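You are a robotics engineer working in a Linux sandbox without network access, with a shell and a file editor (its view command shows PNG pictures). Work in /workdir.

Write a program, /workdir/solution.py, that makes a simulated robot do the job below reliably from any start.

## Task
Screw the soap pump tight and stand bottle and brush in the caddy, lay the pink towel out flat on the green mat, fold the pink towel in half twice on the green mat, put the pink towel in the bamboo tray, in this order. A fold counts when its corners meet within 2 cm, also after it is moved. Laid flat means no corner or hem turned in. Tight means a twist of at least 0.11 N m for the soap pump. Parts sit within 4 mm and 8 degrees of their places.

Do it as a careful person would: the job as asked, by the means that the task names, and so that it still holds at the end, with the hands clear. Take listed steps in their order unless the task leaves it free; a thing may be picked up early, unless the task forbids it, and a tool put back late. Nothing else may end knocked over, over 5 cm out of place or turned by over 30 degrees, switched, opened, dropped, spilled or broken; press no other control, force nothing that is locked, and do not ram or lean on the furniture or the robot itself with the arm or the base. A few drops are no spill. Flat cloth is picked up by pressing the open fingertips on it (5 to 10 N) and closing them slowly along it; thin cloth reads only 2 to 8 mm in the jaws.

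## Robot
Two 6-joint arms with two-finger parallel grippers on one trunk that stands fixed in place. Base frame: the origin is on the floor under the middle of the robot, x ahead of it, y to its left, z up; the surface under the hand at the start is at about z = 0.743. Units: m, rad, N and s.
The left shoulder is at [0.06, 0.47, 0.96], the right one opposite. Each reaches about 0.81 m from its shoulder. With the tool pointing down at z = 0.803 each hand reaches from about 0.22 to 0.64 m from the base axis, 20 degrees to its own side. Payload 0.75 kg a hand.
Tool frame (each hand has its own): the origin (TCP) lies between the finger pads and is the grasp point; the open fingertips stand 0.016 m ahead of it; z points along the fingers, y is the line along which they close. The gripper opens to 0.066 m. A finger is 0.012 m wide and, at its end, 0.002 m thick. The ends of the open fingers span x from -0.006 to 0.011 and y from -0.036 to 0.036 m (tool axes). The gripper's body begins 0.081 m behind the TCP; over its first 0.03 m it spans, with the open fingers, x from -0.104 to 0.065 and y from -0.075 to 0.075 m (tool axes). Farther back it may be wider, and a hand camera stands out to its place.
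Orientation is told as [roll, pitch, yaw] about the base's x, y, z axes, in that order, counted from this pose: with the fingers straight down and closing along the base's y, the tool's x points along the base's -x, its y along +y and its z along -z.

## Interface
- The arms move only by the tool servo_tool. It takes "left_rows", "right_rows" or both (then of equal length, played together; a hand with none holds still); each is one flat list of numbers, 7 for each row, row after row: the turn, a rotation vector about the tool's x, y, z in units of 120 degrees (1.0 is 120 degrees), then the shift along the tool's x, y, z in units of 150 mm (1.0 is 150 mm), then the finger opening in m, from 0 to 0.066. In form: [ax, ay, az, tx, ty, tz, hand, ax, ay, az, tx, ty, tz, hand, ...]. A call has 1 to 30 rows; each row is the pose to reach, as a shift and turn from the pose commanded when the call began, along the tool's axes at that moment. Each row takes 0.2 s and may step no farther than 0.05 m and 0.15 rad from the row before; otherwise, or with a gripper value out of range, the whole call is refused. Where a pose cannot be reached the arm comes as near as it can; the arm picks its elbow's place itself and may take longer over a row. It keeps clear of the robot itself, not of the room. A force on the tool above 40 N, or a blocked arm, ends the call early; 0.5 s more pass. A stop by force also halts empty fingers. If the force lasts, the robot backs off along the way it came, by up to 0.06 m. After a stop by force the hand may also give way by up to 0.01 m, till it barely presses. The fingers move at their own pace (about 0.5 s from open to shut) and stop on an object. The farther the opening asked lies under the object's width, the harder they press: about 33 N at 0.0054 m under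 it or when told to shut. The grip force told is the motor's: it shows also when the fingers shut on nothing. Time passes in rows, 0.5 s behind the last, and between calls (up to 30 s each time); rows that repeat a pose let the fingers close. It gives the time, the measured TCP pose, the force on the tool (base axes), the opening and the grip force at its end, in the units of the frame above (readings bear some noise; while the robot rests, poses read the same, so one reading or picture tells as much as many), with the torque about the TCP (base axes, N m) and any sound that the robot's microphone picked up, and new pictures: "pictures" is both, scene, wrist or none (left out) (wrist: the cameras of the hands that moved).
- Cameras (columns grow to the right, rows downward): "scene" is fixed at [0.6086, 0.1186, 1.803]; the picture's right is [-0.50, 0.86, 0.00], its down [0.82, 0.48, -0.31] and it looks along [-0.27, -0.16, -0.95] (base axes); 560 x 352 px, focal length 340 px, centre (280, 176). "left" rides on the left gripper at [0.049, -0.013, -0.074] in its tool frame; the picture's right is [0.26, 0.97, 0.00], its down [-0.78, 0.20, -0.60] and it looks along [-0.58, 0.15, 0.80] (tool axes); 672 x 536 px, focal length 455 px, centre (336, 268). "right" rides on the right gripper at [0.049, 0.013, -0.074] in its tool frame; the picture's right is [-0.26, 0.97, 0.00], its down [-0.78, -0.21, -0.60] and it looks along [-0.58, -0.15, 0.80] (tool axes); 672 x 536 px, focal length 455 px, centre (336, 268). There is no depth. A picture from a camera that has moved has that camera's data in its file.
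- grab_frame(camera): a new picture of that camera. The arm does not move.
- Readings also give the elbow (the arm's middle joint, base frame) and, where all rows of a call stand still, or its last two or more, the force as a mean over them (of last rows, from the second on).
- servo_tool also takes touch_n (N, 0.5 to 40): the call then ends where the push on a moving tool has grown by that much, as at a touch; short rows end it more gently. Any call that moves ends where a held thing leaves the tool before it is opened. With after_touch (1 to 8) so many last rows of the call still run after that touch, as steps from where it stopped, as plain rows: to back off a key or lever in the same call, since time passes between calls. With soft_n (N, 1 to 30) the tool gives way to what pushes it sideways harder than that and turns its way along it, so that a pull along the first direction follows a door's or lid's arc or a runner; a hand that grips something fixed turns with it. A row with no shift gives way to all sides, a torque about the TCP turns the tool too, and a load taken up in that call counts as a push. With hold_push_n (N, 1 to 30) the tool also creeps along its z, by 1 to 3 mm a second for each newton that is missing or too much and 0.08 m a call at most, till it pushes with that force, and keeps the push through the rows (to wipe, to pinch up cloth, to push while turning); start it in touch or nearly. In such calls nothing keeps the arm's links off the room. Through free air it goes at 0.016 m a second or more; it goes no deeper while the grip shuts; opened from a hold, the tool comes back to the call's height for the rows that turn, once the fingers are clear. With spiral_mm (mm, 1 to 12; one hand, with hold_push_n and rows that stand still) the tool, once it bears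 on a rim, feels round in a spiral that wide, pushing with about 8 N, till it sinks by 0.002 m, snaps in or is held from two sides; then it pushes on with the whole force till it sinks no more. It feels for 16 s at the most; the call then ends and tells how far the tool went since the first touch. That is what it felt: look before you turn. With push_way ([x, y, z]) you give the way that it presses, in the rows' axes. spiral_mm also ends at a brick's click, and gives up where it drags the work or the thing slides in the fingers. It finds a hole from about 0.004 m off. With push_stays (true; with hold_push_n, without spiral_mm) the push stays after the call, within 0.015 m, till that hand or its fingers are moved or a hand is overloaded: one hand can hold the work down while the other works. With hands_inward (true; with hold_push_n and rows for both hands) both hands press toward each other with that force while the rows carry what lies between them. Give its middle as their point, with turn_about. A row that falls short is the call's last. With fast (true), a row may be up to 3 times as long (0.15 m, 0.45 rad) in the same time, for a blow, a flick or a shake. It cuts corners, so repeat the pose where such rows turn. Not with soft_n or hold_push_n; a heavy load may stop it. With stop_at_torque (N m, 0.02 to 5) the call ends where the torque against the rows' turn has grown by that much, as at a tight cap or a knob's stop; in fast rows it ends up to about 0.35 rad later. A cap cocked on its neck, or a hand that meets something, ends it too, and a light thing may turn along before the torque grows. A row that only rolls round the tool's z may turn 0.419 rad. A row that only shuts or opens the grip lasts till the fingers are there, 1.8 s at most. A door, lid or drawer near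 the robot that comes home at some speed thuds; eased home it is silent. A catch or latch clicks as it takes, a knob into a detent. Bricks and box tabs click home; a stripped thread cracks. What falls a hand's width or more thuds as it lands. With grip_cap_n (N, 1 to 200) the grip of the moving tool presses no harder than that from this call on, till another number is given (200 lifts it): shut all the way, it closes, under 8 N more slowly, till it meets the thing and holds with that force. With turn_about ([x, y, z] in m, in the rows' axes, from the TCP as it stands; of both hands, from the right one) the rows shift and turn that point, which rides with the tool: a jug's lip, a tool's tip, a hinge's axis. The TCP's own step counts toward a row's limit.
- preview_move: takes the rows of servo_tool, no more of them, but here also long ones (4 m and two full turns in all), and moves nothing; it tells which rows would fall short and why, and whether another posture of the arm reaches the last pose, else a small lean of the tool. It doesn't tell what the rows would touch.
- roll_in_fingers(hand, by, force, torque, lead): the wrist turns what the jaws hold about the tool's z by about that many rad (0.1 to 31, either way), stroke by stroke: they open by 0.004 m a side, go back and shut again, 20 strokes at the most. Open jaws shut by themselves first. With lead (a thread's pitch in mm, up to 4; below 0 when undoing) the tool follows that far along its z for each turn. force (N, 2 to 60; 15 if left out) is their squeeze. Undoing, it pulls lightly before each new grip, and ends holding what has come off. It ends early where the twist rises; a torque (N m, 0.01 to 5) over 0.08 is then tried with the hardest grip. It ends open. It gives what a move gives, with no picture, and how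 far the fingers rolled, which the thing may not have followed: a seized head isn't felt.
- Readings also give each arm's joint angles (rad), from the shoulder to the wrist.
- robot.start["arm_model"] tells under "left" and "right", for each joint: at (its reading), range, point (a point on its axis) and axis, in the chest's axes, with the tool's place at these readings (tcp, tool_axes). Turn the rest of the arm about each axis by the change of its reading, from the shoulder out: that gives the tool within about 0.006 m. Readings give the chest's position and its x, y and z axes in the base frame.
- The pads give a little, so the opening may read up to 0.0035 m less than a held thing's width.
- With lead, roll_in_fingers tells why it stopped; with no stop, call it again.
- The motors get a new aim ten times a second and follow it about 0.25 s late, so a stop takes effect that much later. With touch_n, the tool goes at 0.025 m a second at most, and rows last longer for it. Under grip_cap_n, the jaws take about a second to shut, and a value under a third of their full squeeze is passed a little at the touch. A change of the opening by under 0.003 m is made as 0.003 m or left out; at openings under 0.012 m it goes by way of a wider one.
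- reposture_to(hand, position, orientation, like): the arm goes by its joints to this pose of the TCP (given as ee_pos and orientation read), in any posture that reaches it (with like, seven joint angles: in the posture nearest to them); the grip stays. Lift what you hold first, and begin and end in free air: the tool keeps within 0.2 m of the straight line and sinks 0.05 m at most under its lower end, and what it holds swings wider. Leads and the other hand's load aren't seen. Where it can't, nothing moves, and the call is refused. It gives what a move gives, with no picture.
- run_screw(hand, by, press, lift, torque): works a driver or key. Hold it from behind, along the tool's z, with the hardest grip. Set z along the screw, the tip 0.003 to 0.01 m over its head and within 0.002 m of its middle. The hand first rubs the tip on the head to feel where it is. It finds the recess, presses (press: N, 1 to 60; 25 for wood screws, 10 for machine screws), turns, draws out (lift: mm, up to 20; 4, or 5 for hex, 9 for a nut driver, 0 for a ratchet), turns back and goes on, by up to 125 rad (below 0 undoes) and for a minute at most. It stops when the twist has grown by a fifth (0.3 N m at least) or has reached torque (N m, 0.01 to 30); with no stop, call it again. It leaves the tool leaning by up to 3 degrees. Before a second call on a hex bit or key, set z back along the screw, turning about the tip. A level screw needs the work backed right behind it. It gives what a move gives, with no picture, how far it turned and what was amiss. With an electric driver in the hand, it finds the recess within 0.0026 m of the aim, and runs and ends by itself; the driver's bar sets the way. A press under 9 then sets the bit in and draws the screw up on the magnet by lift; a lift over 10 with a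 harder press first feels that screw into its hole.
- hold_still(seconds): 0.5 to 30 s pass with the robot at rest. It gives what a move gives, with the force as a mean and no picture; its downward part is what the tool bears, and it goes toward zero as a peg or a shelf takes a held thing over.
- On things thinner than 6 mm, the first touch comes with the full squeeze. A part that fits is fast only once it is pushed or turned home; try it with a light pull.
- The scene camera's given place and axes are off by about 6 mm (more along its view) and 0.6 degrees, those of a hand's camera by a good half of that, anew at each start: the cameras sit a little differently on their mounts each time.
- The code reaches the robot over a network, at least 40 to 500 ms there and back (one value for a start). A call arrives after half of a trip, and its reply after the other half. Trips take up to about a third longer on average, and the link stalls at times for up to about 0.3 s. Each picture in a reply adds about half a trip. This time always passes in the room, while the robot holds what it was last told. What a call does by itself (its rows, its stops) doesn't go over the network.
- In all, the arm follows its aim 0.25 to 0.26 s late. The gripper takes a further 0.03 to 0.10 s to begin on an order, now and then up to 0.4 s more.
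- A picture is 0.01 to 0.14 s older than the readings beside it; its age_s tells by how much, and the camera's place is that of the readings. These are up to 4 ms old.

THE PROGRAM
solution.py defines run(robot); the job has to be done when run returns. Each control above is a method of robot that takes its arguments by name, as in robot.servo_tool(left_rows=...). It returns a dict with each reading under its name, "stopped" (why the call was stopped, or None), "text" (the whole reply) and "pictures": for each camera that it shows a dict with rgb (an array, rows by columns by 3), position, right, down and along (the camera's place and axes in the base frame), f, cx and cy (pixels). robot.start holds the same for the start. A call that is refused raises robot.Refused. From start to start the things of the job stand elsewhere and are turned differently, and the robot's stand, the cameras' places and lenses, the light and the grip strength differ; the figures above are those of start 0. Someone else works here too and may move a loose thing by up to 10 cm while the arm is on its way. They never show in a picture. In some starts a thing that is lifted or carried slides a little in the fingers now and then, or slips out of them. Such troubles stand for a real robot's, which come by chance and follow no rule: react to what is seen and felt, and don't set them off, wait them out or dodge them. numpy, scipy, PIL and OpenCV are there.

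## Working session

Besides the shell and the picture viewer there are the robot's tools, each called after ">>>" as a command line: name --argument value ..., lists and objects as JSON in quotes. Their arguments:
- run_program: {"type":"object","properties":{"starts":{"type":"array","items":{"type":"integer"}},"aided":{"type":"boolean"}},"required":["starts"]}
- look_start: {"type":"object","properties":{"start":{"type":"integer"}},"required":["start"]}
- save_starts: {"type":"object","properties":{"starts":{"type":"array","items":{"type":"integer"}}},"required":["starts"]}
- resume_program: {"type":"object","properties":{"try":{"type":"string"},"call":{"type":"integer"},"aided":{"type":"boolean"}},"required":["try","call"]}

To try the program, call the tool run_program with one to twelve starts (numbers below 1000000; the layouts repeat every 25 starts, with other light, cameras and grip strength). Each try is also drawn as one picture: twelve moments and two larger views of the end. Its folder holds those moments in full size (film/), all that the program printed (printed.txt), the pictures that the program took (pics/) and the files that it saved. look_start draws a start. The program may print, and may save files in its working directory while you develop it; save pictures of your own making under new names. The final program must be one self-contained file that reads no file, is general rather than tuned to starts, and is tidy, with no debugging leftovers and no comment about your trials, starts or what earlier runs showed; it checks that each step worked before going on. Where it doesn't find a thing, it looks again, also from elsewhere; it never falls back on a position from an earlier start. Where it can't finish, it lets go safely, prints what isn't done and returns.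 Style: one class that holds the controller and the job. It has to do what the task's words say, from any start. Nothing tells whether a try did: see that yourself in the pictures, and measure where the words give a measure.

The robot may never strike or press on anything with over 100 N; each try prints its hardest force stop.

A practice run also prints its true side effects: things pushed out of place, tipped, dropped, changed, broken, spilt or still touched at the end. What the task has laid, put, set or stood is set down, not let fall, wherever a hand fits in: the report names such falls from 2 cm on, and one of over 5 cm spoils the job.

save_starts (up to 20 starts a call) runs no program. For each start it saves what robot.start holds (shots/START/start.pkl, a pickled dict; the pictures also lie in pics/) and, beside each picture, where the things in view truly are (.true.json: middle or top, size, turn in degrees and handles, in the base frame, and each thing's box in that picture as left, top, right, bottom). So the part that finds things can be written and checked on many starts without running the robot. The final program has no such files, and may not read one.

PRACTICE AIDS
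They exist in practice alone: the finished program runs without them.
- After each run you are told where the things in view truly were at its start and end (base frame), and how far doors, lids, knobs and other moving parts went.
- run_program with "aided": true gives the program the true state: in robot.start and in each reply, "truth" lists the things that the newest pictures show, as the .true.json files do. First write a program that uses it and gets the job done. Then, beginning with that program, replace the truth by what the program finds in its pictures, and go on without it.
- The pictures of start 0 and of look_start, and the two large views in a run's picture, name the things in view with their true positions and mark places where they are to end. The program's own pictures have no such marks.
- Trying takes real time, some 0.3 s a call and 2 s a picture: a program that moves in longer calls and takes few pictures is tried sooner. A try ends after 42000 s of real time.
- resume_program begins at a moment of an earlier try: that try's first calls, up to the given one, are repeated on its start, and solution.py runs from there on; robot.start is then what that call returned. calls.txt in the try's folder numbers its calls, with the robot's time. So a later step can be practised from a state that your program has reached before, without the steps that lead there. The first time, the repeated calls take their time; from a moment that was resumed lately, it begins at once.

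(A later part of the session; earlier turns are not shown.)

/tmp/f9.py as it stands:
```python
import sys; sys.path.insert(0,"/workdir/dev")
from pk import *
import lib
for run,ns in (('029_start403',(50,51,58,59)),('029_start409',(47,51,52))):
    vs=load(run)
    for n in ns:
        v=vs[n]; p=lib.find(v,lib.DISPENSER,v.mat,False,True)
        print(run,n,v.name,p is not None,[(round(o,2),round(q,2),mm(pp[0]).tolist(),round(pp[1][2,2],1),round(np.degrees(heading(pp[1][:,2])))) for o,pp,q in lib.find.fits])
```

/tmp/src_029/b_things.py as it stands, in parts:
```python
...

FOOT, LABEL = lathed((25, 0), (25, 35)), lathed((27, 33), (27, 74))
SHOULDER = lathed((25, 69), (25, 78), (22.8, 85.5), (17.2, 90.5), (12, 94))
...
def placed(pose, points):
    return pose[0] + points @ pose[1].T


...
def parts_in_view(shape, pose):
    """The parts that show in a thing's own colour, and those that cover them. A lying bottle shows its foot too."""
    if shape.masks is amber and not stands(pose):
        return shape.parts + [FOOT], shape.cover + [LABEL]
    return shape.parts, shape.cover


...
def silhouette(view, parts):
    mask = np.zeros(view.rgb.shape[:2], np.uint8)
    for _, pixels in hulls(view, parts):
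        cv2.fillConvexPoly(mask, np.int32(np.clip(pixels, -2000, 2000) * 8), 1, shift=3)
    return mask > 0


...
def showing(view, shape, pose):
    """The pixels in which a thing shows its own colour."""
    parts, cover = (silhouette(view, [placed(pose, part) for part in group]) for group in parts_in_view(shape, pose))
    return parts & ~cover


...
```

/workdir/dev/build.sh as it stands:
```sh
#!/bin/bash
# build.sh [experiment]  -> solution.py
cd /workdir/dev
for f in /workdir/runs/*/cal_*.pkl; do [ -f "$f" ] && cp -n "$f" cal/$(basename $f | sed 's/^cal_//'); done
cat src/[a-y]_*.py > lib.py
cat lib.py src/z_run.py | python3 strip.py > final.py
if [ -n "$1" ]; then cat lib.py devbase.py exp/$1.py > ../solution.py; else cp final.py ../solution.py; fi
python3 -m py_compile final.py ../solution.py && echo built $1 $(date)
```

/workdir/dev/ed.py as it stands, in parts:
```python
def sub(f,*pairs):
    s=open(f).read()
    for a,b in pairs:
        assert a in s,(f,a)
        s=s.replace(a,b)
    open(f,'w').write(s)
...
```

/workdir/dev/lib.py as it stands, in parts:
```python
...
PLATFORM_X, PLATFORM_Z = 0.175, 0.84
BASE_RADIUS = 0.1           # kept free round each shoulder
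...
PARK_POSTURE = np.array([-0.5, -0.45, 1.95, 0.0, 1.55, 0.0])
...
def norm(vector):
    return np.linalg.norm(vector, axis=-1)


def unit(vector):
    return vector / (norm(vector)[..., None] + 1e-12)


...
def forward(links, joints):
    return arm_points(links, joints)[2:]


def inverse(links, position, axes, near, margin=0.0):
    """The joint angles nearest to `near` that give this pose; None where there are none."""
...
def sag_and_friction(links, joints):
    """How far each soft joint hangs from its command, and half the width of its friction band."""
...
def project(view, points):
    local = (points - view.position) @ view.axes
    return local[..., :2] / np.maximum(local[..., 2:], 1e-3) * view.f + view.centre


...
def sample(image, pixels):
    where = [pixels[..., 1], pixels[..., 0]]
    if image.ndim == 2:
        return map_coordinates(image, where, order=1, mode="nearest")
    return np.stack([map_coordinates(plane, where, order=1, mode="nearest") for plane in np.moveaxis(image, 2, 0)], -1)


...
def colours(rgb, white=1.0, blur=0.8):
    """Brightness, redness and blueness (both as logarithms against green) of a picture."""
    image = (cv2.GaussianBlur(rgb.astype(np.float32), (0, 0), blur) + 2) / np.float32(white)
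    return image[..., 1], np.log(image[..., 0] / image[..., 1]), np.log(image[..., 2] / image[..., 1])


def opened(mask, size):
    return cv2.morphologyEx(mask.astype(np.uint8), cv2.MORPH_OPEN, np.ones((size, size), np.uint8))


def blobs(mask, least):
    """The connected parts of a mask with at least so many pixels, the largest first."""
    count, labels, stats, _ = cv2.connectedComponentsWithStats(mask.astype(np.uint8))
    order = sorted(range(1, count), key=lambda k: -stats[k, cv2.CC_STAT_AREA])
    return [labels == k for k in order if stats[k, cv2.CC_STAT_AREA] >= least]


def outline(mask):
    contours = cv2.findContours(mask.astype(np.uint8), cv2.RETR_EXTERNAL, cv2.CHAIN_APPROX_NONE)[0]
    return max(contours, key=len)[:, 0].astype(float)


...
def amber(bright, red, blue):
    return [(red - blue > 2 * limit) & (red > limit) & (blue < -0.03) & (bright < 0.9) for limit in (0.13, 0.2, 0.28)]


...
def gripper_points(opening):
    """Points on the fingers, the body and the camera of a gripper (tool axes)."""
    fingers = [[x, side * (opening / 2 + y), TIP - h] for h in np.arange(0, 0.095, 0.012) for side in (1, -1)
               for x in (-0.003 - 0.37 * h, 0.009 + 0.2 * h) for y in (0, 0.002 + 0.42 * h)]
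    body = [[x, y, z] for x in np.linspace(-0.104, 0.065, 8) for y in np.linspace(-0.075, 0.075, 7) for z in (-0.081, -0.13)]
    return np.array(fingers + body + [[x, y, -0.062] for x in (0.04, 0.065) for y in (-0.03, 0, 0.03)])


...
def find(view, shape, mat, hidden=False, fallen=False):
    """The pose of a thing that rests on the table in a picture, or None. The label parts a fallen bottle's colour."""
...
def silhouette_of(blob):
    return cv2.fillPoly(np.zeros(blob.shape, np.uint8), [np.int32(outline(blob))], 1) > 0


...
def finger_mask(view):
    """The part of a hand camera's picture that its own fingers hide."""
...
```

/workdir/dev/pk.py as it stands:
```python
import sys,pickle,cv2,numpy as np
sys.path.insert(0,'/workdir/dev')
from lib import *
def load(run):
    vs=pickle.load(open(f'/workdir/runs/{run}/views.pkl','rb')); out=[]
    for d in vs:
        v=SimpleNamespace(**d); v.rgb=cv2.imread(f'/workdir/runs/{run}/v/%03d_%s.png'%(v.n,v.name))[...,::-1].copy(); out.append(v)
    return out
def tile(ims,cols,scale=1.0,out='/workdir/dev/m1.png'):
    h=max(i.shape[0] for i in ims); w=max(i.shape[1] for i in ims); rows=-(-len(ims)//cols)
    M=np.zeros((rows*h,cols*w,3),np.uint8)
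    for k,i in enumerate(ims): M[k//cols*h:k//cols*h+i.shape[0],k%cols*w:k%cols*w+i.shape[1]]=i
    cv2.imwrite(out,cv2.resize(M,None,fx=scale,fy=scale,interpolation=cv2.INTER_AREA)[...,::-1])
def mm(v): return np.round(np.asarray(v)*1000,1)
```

```bash
cd /workdir/dev; cat > /tmp/f10.py <<'E'
import sys; sys.path.insert(0,"/workdir/dev")
from pk import *
import lib
ims=[]
for run,ns in (('029_start403',(50,51,59)),('029_start409',(47,51,52))):
    vs=load(run)
    for n in ns:
        v=vs[n]; bright,red,blue=colours(v.rgb,v.white,.7); vis=~finger_mask(v); im=v.rgb.copy()
        for k,mask in enumerate(amber(bright,red,blue)):
            found=[silhouette_of(b) for b in blobs(opened(mask&vis,3 if v.name=='scene' else 5),25)[:12]]
            print(run,n,k,[(int(b.sum()),round(float(np.median(red[b])),2)) for b in found])
            if k==1:
                for b in found: cv2.polylines(im,[np.int32(outline(b))],True,(0,255,255),1)
        t=[t for t in v.truth if t['name']=='soap bottle'][0]
        c=project(v,np.array(t['centre'])); r=120 if v.name!='scene' else 35
        x,y=int(c[0]),int(c[1]); ims.append(cv2.resize(im[max(y-r,0):y+r,max(x-r,0):x+r],(480,480),interpolation=cv2.INTER_CUBIC))
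tile(ims,3,1)
E
python3 /tmp/f10.py
```

```text
029_start403 50 0 [(13338, 0.23), (3561, 0.48), (843, 0.5)]
029_start403 50 1 [(10947, 0.24), (3350, 0.5), (759, 0.52)]
029_start403 50 2 [(2667, 0.53), (684, 0.53), (550, 0.3), (105, 0.29), (71, 0.3), (33, 0.33), (30, 0.29)]
029_start403 51 0 [(7558, 0.22), (416, 0.16), (118, 0.4), (86, 0.42), (85, 0.2), (55, 0.39), (32, 0.2), (26, 0.14)]
029_start403 51 1 [(7207, 0.22), (103, 0.41), (70, 0.47), (44, 0.42), (32, 0.22)]
029_start403 51 2 [(59, 0.49), (54, 0.51), (31, 0.44)]
029_start403 59 0 [(5108, 0.23), (4923, 0.46), (1025, 0.48), (298, 0.16)]
029_start403 59 1 [(4716, 0.47), (4023, 0.24), (929, 0.5)]
029_start403 59 2 [(4183, 0.49), (784, 0.52), (125, 0.29), (108, 0.29)]
029_start409 47 0 [(6500, 0.24), (3190, 0.51), (923, 0.46)]
029_start409 47 1 [(5512, 0.25), (2927, 0.52), (847, 0.47), (289, 0.31)]
029_start409 47 2 [(2730, 0.52), (766, 0.47), (178, 0.32), (50, 0.29)]
029_start409 51 0 [(5445, 0.49), (1935, 0.48), (236, 0.24)]
029_start409 51 1 [(5180, 0.5), (1803, 0.49), (182, 0.25)]
029_start409 51 2 [(4557, 0.51), (1662, 0.49)]
029_start409 52 0 [(4779, 0.18), (4204, 0.15), (2346, 0.22), (1136, 0.14), (402, 0.41), (231, 0.13), (166, 0.14), (152, 0.14), (62, 0.37), (48, 0.14), (44, 0.37), (34, 0.13)]
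029_start409 52 1 [(1663, 0.23), (1618, 0.48), (334, 0.46), (47, 0.42), (35, 0.21), (31, 0.43)]
029_start409 52 2 [(1208, 0.54), (249, 0.48), (35, 0.46), (25, 0.46)]
```

View /workdir/dev/m1.png

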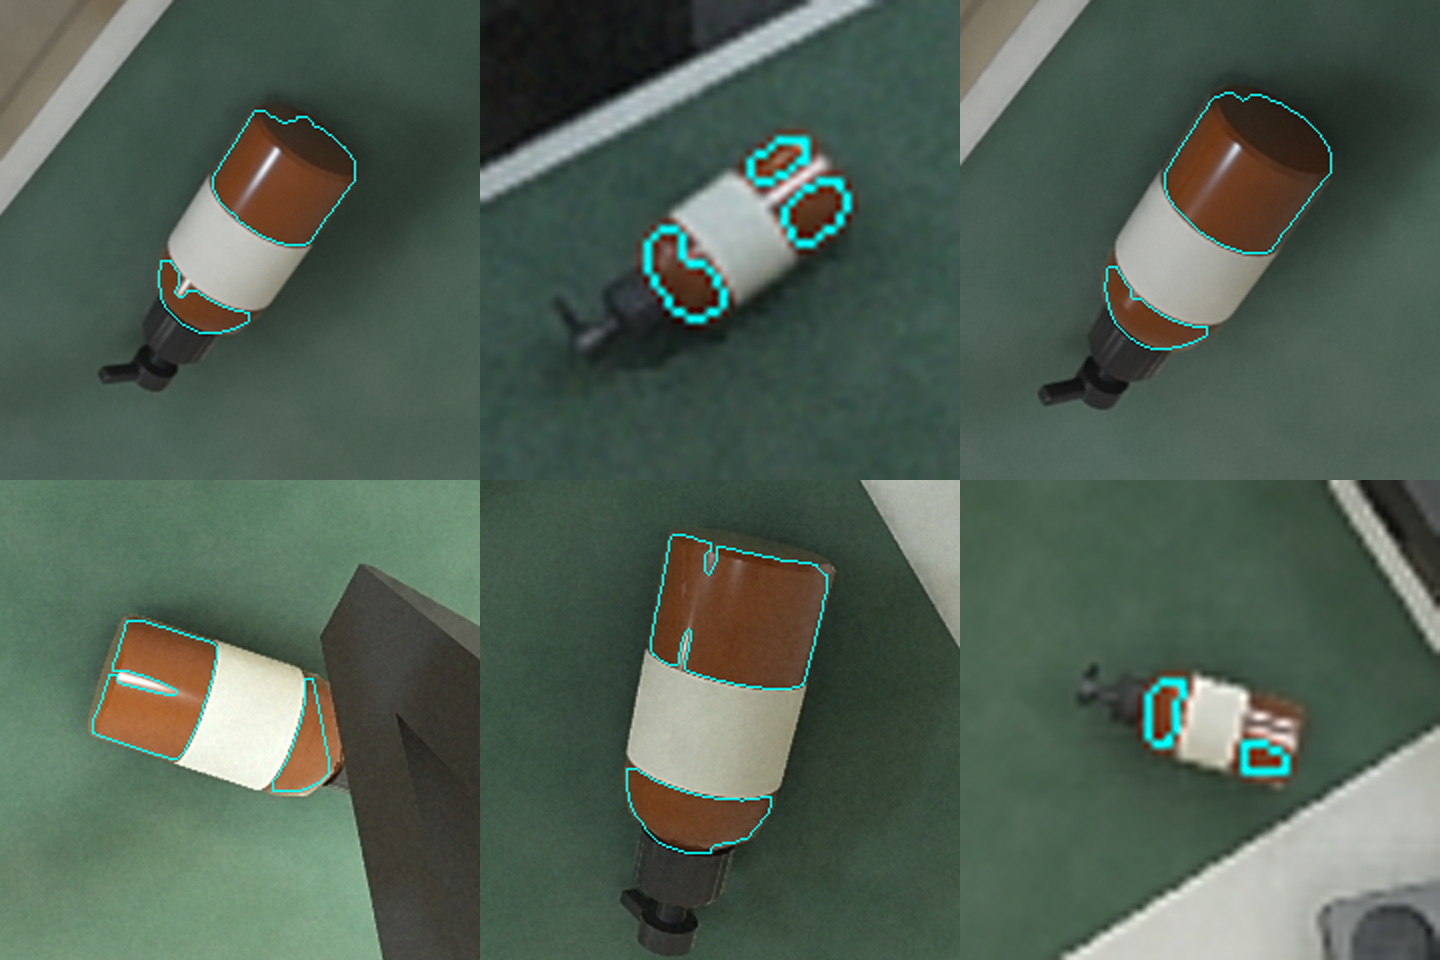

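```bash
cd /workdir/dev; python3 - <<'E'
import sys; sys.path.insert(0,'.')
from ed import *
sub('src/b_things.py',('''    parts, cover = (silhouette(view, [placed(pose, part) for part in group]) for group in parts_in_view(shape, pose))
    return parts & ~cover
''','''    mask = np.zeros(view.rgb.shape[:2], bool)
    parts = [(placed(pose, part), own) for group, own in zip(parts_in_view(shape, pose), (True, False)) for part in group]
    for part, own in sorted(parts, key=lambda part: -norm(part[0].mean(0) - view.position)):
        mask[silhouette(view, [part])] = own
    return mask
'''))
E
./build.sh all2; time python3 /tmp/f9.py
```

```text
built all2 Fri Jan 1 09:37:09 UTC 2027
029_start403 50 left True [(np.float64(0.63), np.float64(1.0), [319.3, 8.8, 768.0], np.float64(0.0), -83), (np.float64(0.62), np.float64(0.97), [319.3, 9.0, 768.0], np.float64(0.0), -83), (np.float64(0.62), np.float64(0.58), [321.4, 8.0, 768.0], np.float64(-0.0), -90), (np.float64(0.62), np.float64(0.82), [317.8, 8.1, 768.0], np.float64(-0.0), -77)]
029_start403 51 scene True [(np.float64(0.74), np.float64(0.88), [318.3, 5.7, 768.0], np.float64(-0.0), -82), (np.float64(0.67), np.float64(0.94), [315.5, 4.7, 768.0], np.float64(0.0), -73), (np.float64(0.55), np.float64(0.56), [326.2, 6.6, 768.0], np.float64(-0.0), -94), (np.float64(0.49), np.float64(0.81), [311.0, 3.2, 768.0], np.float64(0.0), -63)]
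029_start403 58 left True [(np.float64(0.73), np.float64(0.78), [320.5, 6.6, 768.0], np.float64(0.0), -92), (np.float64(0.72), np.float64(0.9), [318.3, 6.3, 767.9], np.float64(0.0), -83), (np.float64(0.72), np.float64(0.78), [317.9, 5.0, 768.0], np.float64(0.0), -78), (np.float64(0.72), np.float64(0.58), [322.4, 6.9, 768.0], np.float64(0.0), -103)]
029_start403 59 left True [(np.float64(0.62), np.float64(0.51), [321.3, 7.5, 768.0], np.float64(0.0), -90), (np.float64(0.61), np.float64(0.86), [319.5, 8.1, 767.9], np.float64(0.0), -83), (np.float64(0.6), np.float64(0.31), [324.1, 5.7, 768.0], np.float64(-0.0), -102), (np.float64(0.59), np.float64(0.71), [317.3, 7.2, 768.0], np.float64(0.0), -77)]
029_start409 47 left True [(np.float64(0.8), np.float64(0.89), [334.9, 34.5, 768.0], np.float64(0.0), 25), (np.float64(0.72), np.float64(0.72), [335.6, 36.7, 768.0], np.float64(0.0), 16), (np.float64(0.67), np.float64(0.82), [335.0, 33.8, 768.0], np.float64(0.0), 28), (np.float64(0.57), np.float64(0.4), [336.6, 39.6, 768.0], np.float64(-0.0), 5)]
029_start409 51 left True [(np.float64(0.53), np.float64(0.81), [310.7, 215.5, 768.0], np.float64(0.0), -47), (np.float64(0.51), np.float64(0.81), [310.6, 214.3, 768.0], np.float64(0.0), -44), (np.float64(0.49), np.float64(0.72), [311.9, 215.1, 768.0], np.float64(0.0), -50), (np.float64(0.47), np.float64(0.36), [310.8, 210.4, 768.0], np.float64(-0.0), -32)]
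029_start409 52 scene True [(np.float64(0.53), np.float64(0.75), [363.5, 142.1, 768.0], np.float64(-0.0), 109), (np.float64(0.51), np.float64(0.75), [371.1, 142.8, 768.0], np.float64(-0.0), 120)]
real	0m5.572s
user	0m5.571s
sys	0m0.243s
```

```bash
cd /workdir/dev; cat > /tmp/f11.py <<'E'
import sys; sys.path.insert(0,"/workdir/dev")
from pk import *
import lib
for run,ns in (('029_start403',(50,59)),('029_start409',(47,51))):
    vs=load(run)
    for n in ns:
        v=vs[n]; p=lib.find(v,lib.DISPENSER,v.mat,False,True); bright,red,blue=colours(v.rgb,v.white,.7)
        ax=p[1][:,2]; to=v.position-(p[0]+.05*ax); to=unit(to-(to@ax)*ax)
        side=unit(to+.5*np.cross(ax,to))
        s=np.arange(-.004,.1,.001); r=sample(red,project(v,p[0]+s[:,None]*ax+.025*side))
        print(run,n,''.join('#' if x>.25 else '.' for x in r),[int(round(1000*s[k])) for k in np.nonzero(np.diff((r>.25)*1))[0]])
E
python3 /tmp/f11.py
```

```text
029_start403 50 #######################################....................................###############.............. [34, 70, 85]
029_start403 59 #######################################....................................#############................ [34, 70, 83]
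029_start409 47 ####################################....................................####################............ [31, 67, 87]
029_start409 51 ##....##############################...................................##################............... [-3, 1, 31, 66, 84]
```

```bash
cd /workdir/dev; sed -i 's/lathed((27, 33), (27, 74))/lathed((26.5, 33), (26.5, 70))/' src/b_things.py; ./build.sh all2; python3 /tmp/f9.py | sed 's/np.float64//g'; ls /tmp/*.py | tr '\n' ' '; grep -l "find(" /tmp/*.py
```

```text
built all2 Fri Jan 1 09:37:41 UTC 2027
029_start403 50 left True [((0.82), (0.96), [319.3, 8.9, 768.0], (0.0), -83), ((0.73), (0.88), [318.3, 8.4, 768.0], (0.0), -79), ((0.73), (0.6), [321.2, 8.5, 768.0], (-0.0), -90), ((0.63), (0.47), [315.3, 5.8, 768.0], (-0.0), -66)]
029_start403 51 scene True [((0.74), (0.89), [318.3, 5.6, 768.0], (-0.0), -82), ((0.67), (0.94), [315.6, 4.7, 768.0], (0.0), -73), ((0.55), (0.55), [327.1, 6.5, 768.0], (-0.0), -94), ((0.49), (0.76), [310.9, 3.1, 768.0], (0.0), -63)]
029_start403 58 left True [((0.87), (0.94), [318.2, 6.5, 768.0], (0.0), -83), ((0.83), (0.76), [318.0, 5.8, 768.0], (0.0), -78), ((0.81), (0.71), [320.2, 6.7, 768.0], (0.0), -91), ((0.76), (0.57), [314.5, 5.2, 768.0], (0.0), -64)]
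029_start403 59 left True [((0.78), (0.84), [319.5, 8.3, 767.9], (0.0), -83), ((0.73), (0.55), [321.0, 7.9, 768.0], (0.0), -89), ((0.72), (0.76), [318.4, 7.7, 768.0], (0.0), -79), ((0.62), (0.37), [315.6, 5.0, 768.0], (-0.0), -67)]
029_start409 47 left True [((0.75), (0.62), [335.3, 36.6, 768.0], (0.0), 16), ((0.68), (0.91), [334.5, 34.3, 768.0], (0.0), 25), ((0.62), (0.47), [334.3, 39.2, 768.0], (-0.0), 6), ((0.54), (0.75), [334.8, 33.7, 768.0], (0.0), 28)]
029_start409 51 left True [((0.72), (0.77), [310.5, 215.7, 768.0], (0.0), -47), ((0.66), (0.79), [310.6, 214.5, 768.0], (0.0), -44), ((0.62), (0.76), [311.3, 215.4, 768.0], (0.0), -49), ((0.55), (0.32), [310.3, 211.4, 768.0], (-0.0), -34)]
029_start409 52 scene True [((0.53), (0.69), [370.9, 142.7, 768.0], (-0.0), 120), ((0.53), (0.71), [363.5, 142.0, 768.0], (-0.0), 109), ((0.51), (0.62), [375.4, 148.6, 768.0], (-0.0), 131)]
/tmp/a.py /tmp/b.py /tmp/c.py /tmp/e.py /tmp/e1.py /tmp/e2.py /tmp/e3.py /tmp/e4.py /tmp/f.py /tmp/f1.py /tmp/f10.py /tmp/f11.py /tmp/f2.py /tmp/f3.py /tmp/f4.py /tmp/f9.py /tmp/fd.py /tmp/fl.py /tmp/ft.py /tmp/g.py /tmp/g1.py /tmp/g2.py /tmp/h.py /tmp/h1.py /tmp/h2.py /tmp/h3.py /tmp/hl.py /tmp/k1.py /tmp/k2.py /tmp/k3.py /tmp/k4.py /tmp/k5.py /tmp/n1.py /tmp/n2.py /tmp/new_c.py /tmp/p1.py /tmp/p2.py /tmp/p3.py /tmp/p4.py /tmp/q1.py /tmp/q2.py /tmp/q3.py /tmp/r1.py /tmp/r2.py /tmp/rel.py /tmp/rel2.py /tmp/rel3.py /tmp/s.py /tmp/t.py /tmp/t2.py /tmp/t3.py /tmp/t4.py /tmp/t5.py /tmp/tr.py /tmp/tr2.py /tmp/v.py /tmp/e1.py
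/tmp/e2.py
/tmp/f11.py
/tmp/f9.py
/tmp/ft.py
/tmp/k5.py
/tmp/q1.py
/tmp/q3.py
/tmp/r1.py
/tmp/tr.py
```

```bash
cd /workdir/dev; cat > /tmp/f12.py <<'E'
import sys,re,glob; sys.path.insert(0,"/workdir/dev")
from pk import *
import lib
old=lambda view,shape,pose:(lambda p,c:p&~c)(*(silhouette(view,[placed(pose,part) for part in group]) for group in parts_in_view(shape,pose)))
new=lib.showing
for s in (400,401,402,404,405,406,407,408,410,411):
    run='029_start%d'%s; vs=load(run); L=open('/workdir/runs/%s/log.txt'%run).read()
    for shape,pat in ((lib.DISPENSER,'see soap bottle with its pump \[.*q 0.00'),(lib.FILLED,'see caddy with the bottle')):
        m=re.search(r'\[\s*([\d.]+)\]\s+'+pat,L)
        if not m: continue
        v=min([v for v in vs if v.name=='left'],key=lambda v:abs(v.t-float(m.group(1)))); out=[]
        for f in (old,new):
            lib.showing=f; p=lib.find(v,shape,v.mat,False,True)
            out.append(None if p is None else (mm(p[0]).tolist(),round(float(max(o for o,_,_ in lib.find.fits)),2),round(float(max(q for _,_,q in lib.find.fits)),2)))
        print(s,shape.name[:8],out)
E
python3 /tmp/f12.py 2>&1 | grep -v Warn
```

```text
  for shape,pat in ((lib.DISPENSER,'see soap bottle with its pump \[.*q 0.00'),(lib.FILLED,'see caddy with the bottle')):
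400 soap bot [([310.5, 33.1, 743.0], 0.8, 1.0), ([310.5, 33.1, 743.0], 0.8, 1.0)]
400 caddy wi [([318.6, 335.0, 739.9], 0.81, 1.0), ([318.6, 335.0, 739.9], 0.81, 1.0)]
401 soap bot [([311.5, 27.6, 743.0], 0.8, 1.0), ([311.5, 27.6, 743.0], 0.8, 1.0)]
401 caddy wi [([291.5, 327.1, 739.9], 0.92, 1.0), ([291.5, 327.1, 739.9], 0.92, 1.0)]
402 soap bot [([312.2, 30.7, 743.0], 0.78, 0.93), ([312.2, 30.7, 743.0], 0.78, 0.93)]
402 caddy wi [([318.7, 327.7, 739.9], 0.89, 0.99), ([318.7, 327.7, 739.9], 0.89, 0.99)]
404 soap bot [([310.6, 30.7, 743.0], 0.8, 0.97), ([310.6, 30.7, 743.0], 0.8, 0.97)]
404 caddy wi [([455.6, 417.2, 739.8], 0.84, 1.0), ([455.6, 417.2, 739.8], 0.84, 1.0)]
405 soap bot [([313.0, 24.2, 743.0], 0.8, 0.97), ([313.0, 24.2, 743.0], 0.8, 0.97)]
405 caddy wi [([276.5, 329.0, 740.0], 0.79, 1.0), ([276.5, 329.0, 740.0], 0.79, 1.0)]
406 soap bot [([308.6, 27.1, 743.0], 0.79, 0.94), ([308.6, 27.1, 743.0], 0.79, 0.94)]
406 caddy wi [([288.5, 339.3, 739.9], 0.95, 1.0), ([288.5, 339.3, 739.9], 0.95, 1.0)]
407 soap bot [([308.4, 27.4, 743.0], 0.8, 0.94), ([308.4, 27.4, 743.0], 0.8, 0.94)]
407 caddy wi [([315.2, 371.0, 739.9], 0.84, 1.0), ([315.2, 371.0, 739.9], 0.84, 1.0)]
408 soap bot [([309.9, 24.8, 743.0], 0.8, 0.91), ([309.9, 24.8, 743.0], 0.8, 0.91)]
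408 caddy wi [None, None]
410 soap bot [([312.6, 32.7, 743.0], 0.81, 0.9), ([312.6, 32.7, 743.0], 0.81, 0.9)]
410 caddy wi [([291.0, 338.8, 739.9], 0.87, 1.0), ([291.0, 338.8, 739.9], 0.87, 1.0)]
411 soap bot [([309.1, 31.8, 743.0], 0.8, 0.93), ([309.1, 31.8, 743.0], 0.8, 0.93)]
411 caddy wi [([279.7, 326.9, 739.9], 0.88, 0.98), ([279.7, 326.9, 739.9], 0.88, 0.98)]
```

```bash
cd /workdir/runs; grep -n "twist\|RETRY\|state\|true" 029_start405/log.txt | sed -n 1,60p | cut -c1-210
```

```text
30:[149.5]   true (' pump', [321, 27, 873], 58.0, 0) ('ottle', [317, 27, 797], 151.0, 0) F [-4.1, 8.8, 1.4] T [-0.22, -0.16, 0.02]
34:[153.9]   true (' pump', [322, 24, 866], 58.0, 0) ('ottle', [318, 27, 797], 151.0, 0) F [-0.8, -1.9, 10.7] T [0.41, 0.15, 0.05]
35:[153.9] state on time 153.9
36:[155.2] twist 0.03 [312.3  25.8 868.8] 31.4 room 3.27 
37:[155.2]   true (' pump', [322, 23, 866], 49.0, 0) ('ottle', [318, 26, 797], 151.0, 0) F [2.7, -8.2, 14.9] T [0.53, 0.09, 0.07]
38:[158.9] twist 0.14 [311.7  25.9 867.4] 31.4 room 0.60 
39:[158.9]   true (' pump', [312, 28, 864], -104.0, 0) ('ottle', [318, 27, 797], 151.0, 0) F [5.3, -10.9, 13.1] T [0.44, 0.39, 0.16]
40:[159.9] twist 0.03 [311.8  25.9 867.3] 31.4 room 0.45 
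41:[159.9]   true (' pump', [313, 29, 864], -113.0, 0) ('ottle', [318, 26, 797], 151.0, 0) F [2.2, -6.4, 10.8] T [0.34, 0.26, 0.05]
42:[170.5] twist 0.03 [311.2  26.1 867.7] 31.4 room 3.44 
43:[170.5]   true (' pump', [314, 29, 864], -121.0, 0) ('ottle', [318, 26, 797], 151.0, 0) F [-9.3, 15.9, 5.2] T [0.04, -0.13, 0.03]
44:[170.5] RETRY RuntimeError('interrupted') ['screw_on_pump', 'tighten', 'twist']
51:[211.6] state on time 211.6
52:[212.4] twist 0.01 [312.   23.6 863.8] 31.2 room 2.79 
53:[212.4]   true (' pump', [313, 28, 866], -130.0, 0) ('ottle', [317, 25, 799], 151.0, 0) F [-0.3, -2.4, 0.1] T [0.15, -0.1, 0.02]
54:[215.5] twist 0.11 [312.3  23.9 863.7] 31.2 room 0.60 
55:[215.5]   true (' pump', [324, 26, 866], 105.0, 0) ('ottle', [319, 24, 800], 151.0, 0) F [-3.2, 4.2, 1.0] T [-0.06, 0.11, 0.1]
56:[216.5] twist 0.05 [312.4  24.  863.8] 31.2 room 0.45 
57:[216.5]   true (' pump', [324, 25, 866], 97.0, 0) ('ottle', [319, 24, 800], 151.0, 0) F [-2.9, 3.6, -0.5] T [-0.03, 0.08, 0.05]
58:[227.7] twist 0.10 [312.   23.5 860.2] 31.2 room 3.44 
59:[227.7]   true (' pump', [323, 24, 864], 89.0, 0) ('ottle', [318, 24, 798], 151.0, 0) F [0.4, -0.1, 5.5] T [-0.05, 0.09, 0.1]
60:[231.5] twist 0.02 [310.8  23.4 859.1] 31.2 room 0.60 
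61:[231.5]   true (' pump', [312, 23, 863], -75.0, 0) ('ottle', [317, 24, 798], 151.0, 0) F [1.6, -4.0, 6.5] T [0.16, 0.15, 0.03]
62:[241.2] twist 0.67 [313.3  23.4 857.5] 33.8 room 3.58 
63:[241.2]   true (' pump', [315, 22, 865], -75.0, 0) ('ottle', [320, 24, 800], 150.0, 0) F [-1.9, 4.5, 1.9] T [0.07, -0.06, 0.68]
64:[254.7] state tight time 254.7
76:[285.9]   true (' pump', [315, 326, 832], 32.0, 0) ('caddy', [284, 330, 757], -97.0, 0) F [-4.7, 2.5, -2.5] T [-0.09, -0.26, -0.03]
80:[295.6]   true (' pump', [315, 327, 804], 32.0, 1) ('caddy', [284, 330, 757], -97.0, 0) F [-2.3, 2.2, 26.6] T [0.27, 0.67, 0.07]
94:[326.6]   true ('brush', [249, 335, 808], -100.0, 0) ('ottle', [284, 330, 757], -97.0, 0) F [0.7, 0.8, 4.8] T [0.18, 0.22, 0.05]
98:[336.5]   true ('brush', [249, 333, 783], -101.0, 0) ('ottle', [284, 330, 757], -97.0, 0) F [-2.1, 4.1, 23.9] T [0.39, 0.19, 0.12]
160:[537.9] state flat0 time 537.9
172:[561.5] state fold1_0 time 561.5
183:[597.3] state fold2_0 time 597.3
184:[597.3] RETRY RuntimeError('the corners of the folded towel lie 46 mm apart') ['put_towel_away', 'put_towel_away', 'fold_across', 'fold_across']
235:[776.4] state flat1 time 776.4
247:[800.1] state fold1_1 time 800.1
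258:[835.8] state fold2_1 time 835.8
286:[959.6] RETRY RuntimeError('the towel does not lie folded within the tray') ['put_towel_away', 'put_towel_away', 'stow', 'stow', 'check_stowed']
330:[1112.7] state flat2 time 1112.7
342:[1136.4] state fold1_2 time 1136.4
394:[1308.7] RETRY RuntimeError("the towel's corners could not be picked up") ['put_towel_away', 'put_towel_away', 'spread_and_fold', 'spread_towel', 'lay_again', 'lift_edge']
```

```bash
cd /workdir/runs; for s in 400 401 402 403 404 406 407 408 409 410 411; do echo == $s; grep -A1 "twist" 029_start$s/log.txt | grep -v "^--" | paste - - | sed -E "s/\[ *[0-9.]+\] twist //; s/\[ *[0-9.]+\]   true \(' pump', //; s/\('ottle',//; s/ F \[.*//" | tail -7 | cut -c1-170; done; cat /tmp/n2.py | head -30
```

```text
== 400
0.05 [308.7  33.  868.8] 31.4 room 3.44 	[318, 31, 863], 61.0, 0)  [313, 34, 797], 95.0, 0)
0.04 [310.   32.3 867.8] 31.4 room 0.60 	[308, 35, 861], -101.0, 0)  [313, 34, 797], 95.0, 0)
0.00 [310.2  32.4 868. ] 31.4 room 3.59 	[308, 35, 861], -110.0, 0)  [313, 34, 797], 95.0, 0)
0.13 [309.3  32.5 866.6] 31.4 room 0.60 	[319, 32, 860], 79.0, 0)  [314, 34, 797], 95.0, 0)
0.17 [309.3  32.6 866.5] 31.4 room 0.45 	[319, 32, 860], 70.0, 0)  [314, 34, 797], 95.0, 0)
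0.20 [309.4  32.6 866.4] 31.4 room 0.30 	[318, 31, 860], 62.0, 0)  [314, 34, 797], 95.0, 0)
0.29 [309.5  32.7 866.3] 31.4 room 0.15 	[318, 31, 860], 58.0, 0)  [314, 34, 797], 95.0, 0)
== 401
0.01 [312.   27.9 861.8] 31.3 room 0.60 	[320, 25, 863], 73.0, 0)  [315, 26, 797], 38.0, 0)
0.06 [311.9  28.2 861.6] 31.3 room 3.60 	[320, 24, 863], 65.0, 0)  [315, 26, 797], 38.0, 0)
0.02 [312.1  28.4 860.6] 31.3 room 0.60 	[309, 28, 862], -107.0, 0)  [314, 27, 798], 38.0, 0)
0.01 [310.9  28.8 858.2] 31.3 room 3.60 	[310, 29, 861], -117.0, 0)  [314, 27, 797], 38.0, 0)
0.15 [312.5  28.3 857. ] 31.3 room 0.60 	[319, 25, 860], 72.0, 0)  [314, 27, 797], 38.0, 0)
0.20 [312.4  28.2 856.9] 31.3 room 0.45 	[319, 25, 860], 64.0, 0)  [314, 27, 797], 38.0, 0)
0.27 [312.2  28.2 856.8] 31.4 room 0.30 	[319, 24, 860], 58.0, 0)  [314, 27, 797], 38.0, 0)
== 402
0.07 [311.5  29.5 863.4] 31.1 room 0.60 	[313, 26, 863], 71.0, 0)  [307, 28, 797], -140.0, 0)
0.06 [310.9  30.  862.3] 31.1 room 3.60 	[312, 25, 863], 61.0, 0)  [307, 28, 797], -140.0, 0)
0.06 [312.8  29.2 860.8] 31.1 room 0.60 	[303, 29, 861], -111.0, 0)  [308, 28, 797], -140.0, 0)
0.04 [311.2  29.9 859.6] 31.1 room 3.60 	[303, 31, 861], -120.0, 0)  [308, 28, 797], -140.0, 0)
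0.15 [312.   29.5 858.4] 31.1 room 0.60 	[312, 26, 860], 68.0, 0)  [307, 28, 797], -140.0, 0)
0.20 [311.9  29.4 858.4] 31.1 room 0.45 	[312, 25, 860], 60.0, 0)  [307, 28, 797], -140.0, 0)
0.52 [311.9  29.5 858.3] 31.4 room 0.30 	[312, 25, 860], 57.0, 0)  [308, 28, 797], -140.0, 0)
== 403
0.05 [312.   29.5 861.5] 30.9 room 0.60 	[309, 28, 863], -101.0, 0)  [314, 27, 797], -116.0, 0)
0.05 [312.2  29.2 860.9] 30.9 room 3.59 	[309, 29, 863], -110.0, 0)  [314, 27, 797], -117.0, 0)
0.07 [311.   29.3 859.4] 30.9 room 0.60 	[319, 26, 861], 78.0, 0)  [314, 27, 797], -117.0, 0)
0.10 [311.5  29.5 859.4] 31.3 room 3.60 	[319, 25, 861], 70.0, 0)  [314, 27, 797], -118.0, 0)
0.12 [312.   28.9 857.9] 31.3 room 0.60 	[309, 28, 860], -102.0, 0)  [314, 27, 797], -118.0, 0)
0.19 [312.   28.9 857.8] 31.3 room 0.45 	[309, 29, 860], -110.0, 0)  [314, 27, 797], -118.0, 0)
0.22 [312.   28.8 857.8] 31.3 room 0.30 	[309, 29, 860], -118.0, 0)  [314, 27, 797], -118.0, 0)
== 404
0.05 [311.   31.6 865.3] 31.4 room 3.59 	[306, 39, 864], -113.0, 0)  [311, 37, 797], -128.0, 0)
0.06 [310.1  31.9 863.9] 31.4 room 0.60 	[316, 36, 863], 75.0, 0)  [311, 37, 797], -128.0, 0)
0.10 [310.6  32.  865.3] 31.4 room 3.58 	[316, 35, 863], 66.0, 0)  [311, 37, 797], -128.0, 0)
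0.07 [310.7  32.  863.5] 31.4 room 0.60 	[306, 39, 861], -105.0, 0)  [311, 37, 797], -128.0, 0)
-0.01 [311.   31.7 864.6] 31.4 room 3.59 	[307, 39, 861], -115.0, 0)  [312, 37, 797], -128.0, 0)
0.15 [311.   31.9 863.1] 31.4 room 0.60 	[317, 36, 860], 74.0, 0)  [312, 37, 797], -128.0, 0)
0.25 [311.   31.9 863. ] 31.4 room 0.45 	[317, 35, 860], 66.0, 0)  [312, 37, 797], -128.0, 0)
== 406
0.02 [309.   29.1 862. ] 31.4 room 3.59 	[301, 32, 866], -111.0, 1)  [306, 29, 799], 176.0, 1)
0.01 [308.3  28.6 860.8] 31.4 room 0.60 	[313, 28, 865], 78.0, 1)  [306, 29, 799], 176.0, 1)
0.00 [309.3  28.3 857.9] 31.4 room 3.59 	[311, 28, 863], 69.0, 1)  [306, 28, 797], 176.0, 1)
0.02 [308.   28.6 856.8] 31.4 room 0.60 	[301, 30, 863], -102.0, 1)  [306, 29, 798], 176.0, 1)
0.09 [310.4  27.8 856.5] 31.4 room 3.59 	[302, 31, 863], -111.0, 1)  [307, 28, 799], 176.0, 1)
0.20 [308.5  27.5 855.2] 31.4 room 0.60 	[312, 27, 861], 79.0, 0)  [307, 28, 798], 175.0, 0)
0.23 [308.6  27.6 855.2] 31.4 room 0.45 	[312, 26, 861], 71.0, 0)  [307, 28, 798], 174.0, 0)
== 407
0.00 [308.8  27.2 863.3] 31.2 room 3.59 	[307, 31, 865], -111.0, 1)  [312, 28, 798], 175.0, 1)
0.03 [308.2  26.9 862.7] 31.2 room 0.60 	[318, 27, 864], 77.0, 1)  [312, 29, 799], 175.0, 1)
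-0.00 [309.2  27.1 861.1] 31.2 room 3.58 	[319, 27, 865], 68.0, 1)  [313, 28, 799], 175.0, 1)
0.02 [309.1  26.8 860.2] 31.2 room 0.60 	[307, 30, 864], -103.0, 1)  [312, 29, 799], 175.0, 1)
0.06 [309.1  27.  858.1] 31.2 room 3.58 	[308, 31, 864], -111.0, 1)  [313, 28, 800], 175.0, 1)
0.19 [307.9  26.8 856.5] 31.2 room 0.60 	[317, 28, 863], 78.0, 0)  [312, 29, 800], 175.0, 0)
0.32 [307.7  26.6 856.6] 31.2 room 0.45 	[317, 27, 863], 70.0, 0)  [312, 28, 800], 174.0, 0)
== 408
0.07 [311.2  29.2 862.9] 31.4 room 3.59 	[310, 31, 869], -110.0, 1)  [316, 27, 801], 18.0, 1)
0.07 [311.4  28.9 862. ] 31.2 room 0.60 	[319, 28, 868], 79.0, 0)  [313, 29, 802], 18.0, 0)
0.09 [310.2  29.8 859.7] 31.2 room 3.58 	[319, 28, 867], 70.0, 1)  [314, 28, 802], 18.0, 1)
0.01 [311.1  29.6 859. ] 31.2 room 0.60 	[309, 30, 867], -101.0, 0)  [314, 29, 803], 18.0, 0)
0.08 [312.3  29.  858.2] 35.0 room 3.57 	[307, 31, 868], -100.0, 0)  [313, 30, 804], 19.0, 0)
-0.38 [309.4  26.4 857.9] 33.4 room 3.44 stopped in row 3 (left hand): the torque grew by the amount asked; the	[306, 28, 868], -103.0, 1)  [312, 26, 804], 16.0, 1)
0.55 [309.5  26.5 857.9] 33.8 room 3.29 	[307, 28, 868], -103.0, 1)  [313, 26, 804], 16.0, 1)
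== 409
0.01 [310.8  30.7 864.9] 31.2 room 0.60 	[319, 30, 863], 74.0, 0)  [313, 31, 797], -145.0, 0)
0.07 [310.7  30.8 864.1] 31.2 room 3.59 	[319, 29, 863], 66.0, 0)  [314, 31, 797], -145.0, 0)
0.01 [311.   30.3 862.7] 31.2 room 0.60 	[309, 32, 862], -105.0, 1)  [314, 31, 797], -145.0, 0)
0.04 [309.4  31.6 863. ] 31.2 room 3.59 	[309, 33, 861], -114.0, 0)  [314, 31, 797], -145.0, 0)
0.13 [311.6  30.9 861.3] 31.2 room 0.60 	[318, 30, 860], 75.0, 0)  [313, 31, 797], -145.0, 0)
0.17 [311.5  30.8 861.2] 31.2 room 0.45 	[318, 29, 860], 67.0, 0)  [313, 31, 797], -145.0, 0)
0.26 [311.3  30.6 861.1] 31.2 room 0.30 	[318, 29, 860], 59.0, 0)  [313, 31, 797], -145.0, 0)
== 410
0.06 [310.4  33.5 861.9] 31.3 room 3.59 	[312, 34, 864], -110.0, 0)  [317, 32, 797], -70.0, 0)
0.07 [311.7  33.4 860.7] 31.3 room 0.60 	[323, 31, 863], 79.0, 0)  [318, 32, 797], -70.0, 0)
0.06 [311.5  32.8 861.6] 31.3 room 3.59 	[323, 29, 863], 69.0, 0)  [318, 31, 797], -71.0, 0)
0.09 [311.8  33.2 860.1] 31.3 room 0.60 	[313, 33, 861], -102.0, 0)  [318, 31, 797], -71.0, 0)
0.10 [311.9  32.2 860.9] 31.3 room 3.60 	[313, 33, 861], -111.0, 0)  [318, 31, 797], -71.0, 0)
0.08 [311.1  33.  859.2] 31.3 room 0.60 	[324, 30, 860], 77.0, 0)  [318, 31, 797], -71.0, 0)
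0.23 [310.2  32.9 860. ] 31.0 room 3.60 	[323, 29, 860], 68.0, 0)  [318, 31, 797], -71.0, 0)
== 411
0.04 [322.2  32.2 864.9] 31.2 room 1.58 	[328, 37, 864], 134.0, 1)  [324, 34, 799], -87.0, 1)
0.03 [322.3  32.4 865. ] 31.2 room 0.60 	[330, 31, 864], 78.0, 2)  [324, 34, 799], -87.0, 2)
0.06 [324.3  31.9 865.4] 31.2 room 3.57 	[329, 31, 863], 69.0, 1)  [324, 35, 797], -86.0, 1)
0.05 [322.4  32.5 863.7] 31.2 room 0.60 	[320, 34, 861], -101.0, 1)  [326, 34, 798], -87.0, 1)
-0.01 [325.2  32.  867.4] 31.2 room 3.58 	[320, 35, 861], -109.0, 1)  [325, 34, 797], -87.0, 1)
-0.24 [322.5  31.6 866. ] 31.0 room 1.54 stopped in row 11 (left hand): the torque grew by the amount asked; th	[329, 38, 860], 140.0, 1)  [325, 34, 797], -87.0, 1)
0.29 [321.7  31.3 866.1] 30.7 room 1.39 	[329, 37, 860], 137.0, 1)  [325, 34, 797], -87.0, 1)
import re,glob,ast,numpy as np
for r in sorted(glob.glob('/workdir/runs/0[12]*')):
    try: L=open(r+'/log.txt').read().split('\n')
    except: continue
    out=[]
    for i,l in enumerate(L):
        if 'settled' in l and i+1<len(L) and "pump'" in L[i+1] and 'ottle' in L[i+1]:
            g=re.findall(r"\('[^']*', (\[[^]]*\]), ([-\d.]+), (\d+)\)",L[i+1])
            p,b=[np.array(ast.literal_eval(x[0]),float) for x in g]; a=np.radians(float(g[0][1])-90)
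            n=np.array([np.cos(a),np.sin(a)]); e=(p-b)[:2]-5.5*n
            s=[x for x in L[i:i+8] if 'sunk' in x]
            if int(g[0][2])<=2 and s: out.append('e(%.1f,%.1f) yaw %s z%d sunk %s'%(*e,g[0][1],p[2]-b[2],s[0].split('sunk')[1]))
    if out: print(r[-12:],' ; '.join(out))
```

```bash
cd /workdir/runs; grep -H "out of reach" */log.txt | awk -F: '{print $1}' | sort | uniq -c | tail -32; cat > /tmp/f13.py <<'E'
import sys,re,glob; sys.path.insert(0,"/workdir/dev")
from pk import *
import pickle
def go(run,times,st):
    V=pickle.load(open('/workdir/runs/%s/views.pkl'%run,'rb')); S=pickle.load(open('/workdir/runs/%s/%s.pkl'%(run,st),'rb')); a=S['arm']['left']
    print('offset',np.round(a.offset,3),np.round(a.links.limits,2).tolist())
    for t in times:
        v=min(V,key=lambda v:abs(v['t']-t)); p,ax=v['pose']['left']; q=inverse(a.links,p,ax,PARK_POSTURE,-.1); r=q-a.offset
        c=r-sag_and_friction(a.links,r)[0]
        for nm,j in (('true',q),('read',r),('cmd',c)):
            P=placed(forward(a.links,j),gripper_points(v['width']['left']))
            plat=np.maximum(P[:,0]-PLATFORM_X,P[:,2]-PLATFORM_Z); base=norm((P-a.links.shoulder)[:,:2])-BASE_RADIUS
            print(run,t,nm,np.round(j,2),mm(forward(a.links,j)[0]),'plat',mm(plat.min()),mm(P[plat.argmin()]),'base',mm(base.min()),mm(P[base.argmin()]))
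go('029_start408',(265.1,283.9,302.4,321.1),'on')
E
python3 /tmp/f13.py
```

```text
      1 022_start12/log.txt
      2 022_start3/log.txt
      2 023_start110/log.txt
     11 024_start107/log.txt
      8 024_start108/log.txt
      2 024_start115/log.txt
      3 025_start100/log.txt
      2 025_start101/log.txt
      6 025_start103/log.txt
      1 025_start105/log.txt
      1 025_start120/log.txt
      3 025_start121/log.txt
      1 025_start122/log.txt
      1 025_start123/log.txt
      2 025_start124/log.txt
      2 027_start213/log.txt
      1 027_start215/log.txt
      1 027_start217/log.txt
     12 027_start218/log.txt
      2 027_start220/log.txt
      2 027_start222/log.txt
      1 027_start223/log.txt
      1 028_start312/log.txt
      1 028_start314/log.txt
     12 028_start318/log.txt
      1 029_start400/log.txt
      1 029_start403/log.txt
      8 029_start405/log.txt
      1 029_start407/log.txt
      4 029_start408/log.txt
      8 029_start410/log.txt
      1 029_start411/log.txt
offset [-0.009  0.001 -0.009  0.014  0.04   0.035] [[-3.05, 3.05], [-1.82, 1.22], [0.03, 3.11], [-3.05, 3.05], [-1.83, 2.2], [-3.05, 3.05]]
029_start408 265.1 true [ 0.11 -0.09  2.68  0.35  0.63 -2.12] [233.9 410.5 813.3] plat 9.9 [184.9 414.7 848.3] base 8.1 [162.1 434.  946.8]
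029_start408 265.1 read [ 0.12 -0.09  2.69  0.33  0.59 -2.15] [236.8 412.2 811. ] plat 11.8 [186.8 418.4 844.2] base 6.1 [151.5 415.9 946.4]
029_start408 265.1 cmd [ 0.12 -0.1   2.69  0.33  0.59 -2.15] [239.2 411.9 812.9] plat 13.8 [188.8 418.1 845.5] base 7.0 [152.4 415.8 947.4]
029_start408 283.9 true [ 0.11 -0.11  2.68  0.34  0.65 -2.11] [232.5 410.7 815.9] plat 10.9 [183.6 414.8 850.9] base 6.8 [160.8 434.3 949.4]
029_start408 283.9 read [ 0.12 -0.11  2.69  0.33  0.61 -2.15] [235.5 412.4 813.6] plat 10.5 [185.5 418.5 846.8] base 4.9 [160.  437.8 944.7]
029_start408 283.9 cmd [ 0.12 -0.12  2.69  0.33  0.61 -2.15] [237.9 412.1 815.5] plat 12.5 [187.5 418.3 848.1] base 5.8 [151.2 416.  950. ]
029_start408 302.4 true [ 0.1  -0.13  2.68  0.34  0.66 -2.11] [231.8 412.1 819.7] plat 13.2 [188.2 415.9 842. ] base 5.5 [159.8 435.5 953.1]
029_start408 302.4 read [ 0.11 -0.13  2.69  0.32  0.62 -2.15] [234.8 413.8 817.3] plat 10.4 [184.7 419.7 850.4] base 3.6 [149.4 417.4 952.7]
029_start408 302.4 cmd [ 0.11 -0.14  2.69  0.32  0.62 -2.15] [237.1 413.6 819.1] plat 11.8 [186.7 419.5 851.8] base 4.4 [150.3 417.3 953.6]
029_start408 321.1 true [ 0.1  -0.12  2.68  0.34  0.65 -2.09] [232.2 412.1 817.8] plat 12.9 [183.2 415.  852.9] base 6.3 [160.1 433.8 951.5]
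029_start408 321.1 read [ 0.11 -0.12  2.69  0.32  0.61 -2.13] [235.2 413.8 815.5] plat 10.1 [185.1 418.7 848.8] base 4.3 [159.3 437.3 946.6]
029_start408 321.1 cmd [ 0.11 -0.13  2.69  0.32  0.61 -2.13] [237.5 413.5 817.3] plat 12.1 [187.1 418.5 850.1] base 5.3 [160.2 437.2 947.7]
```

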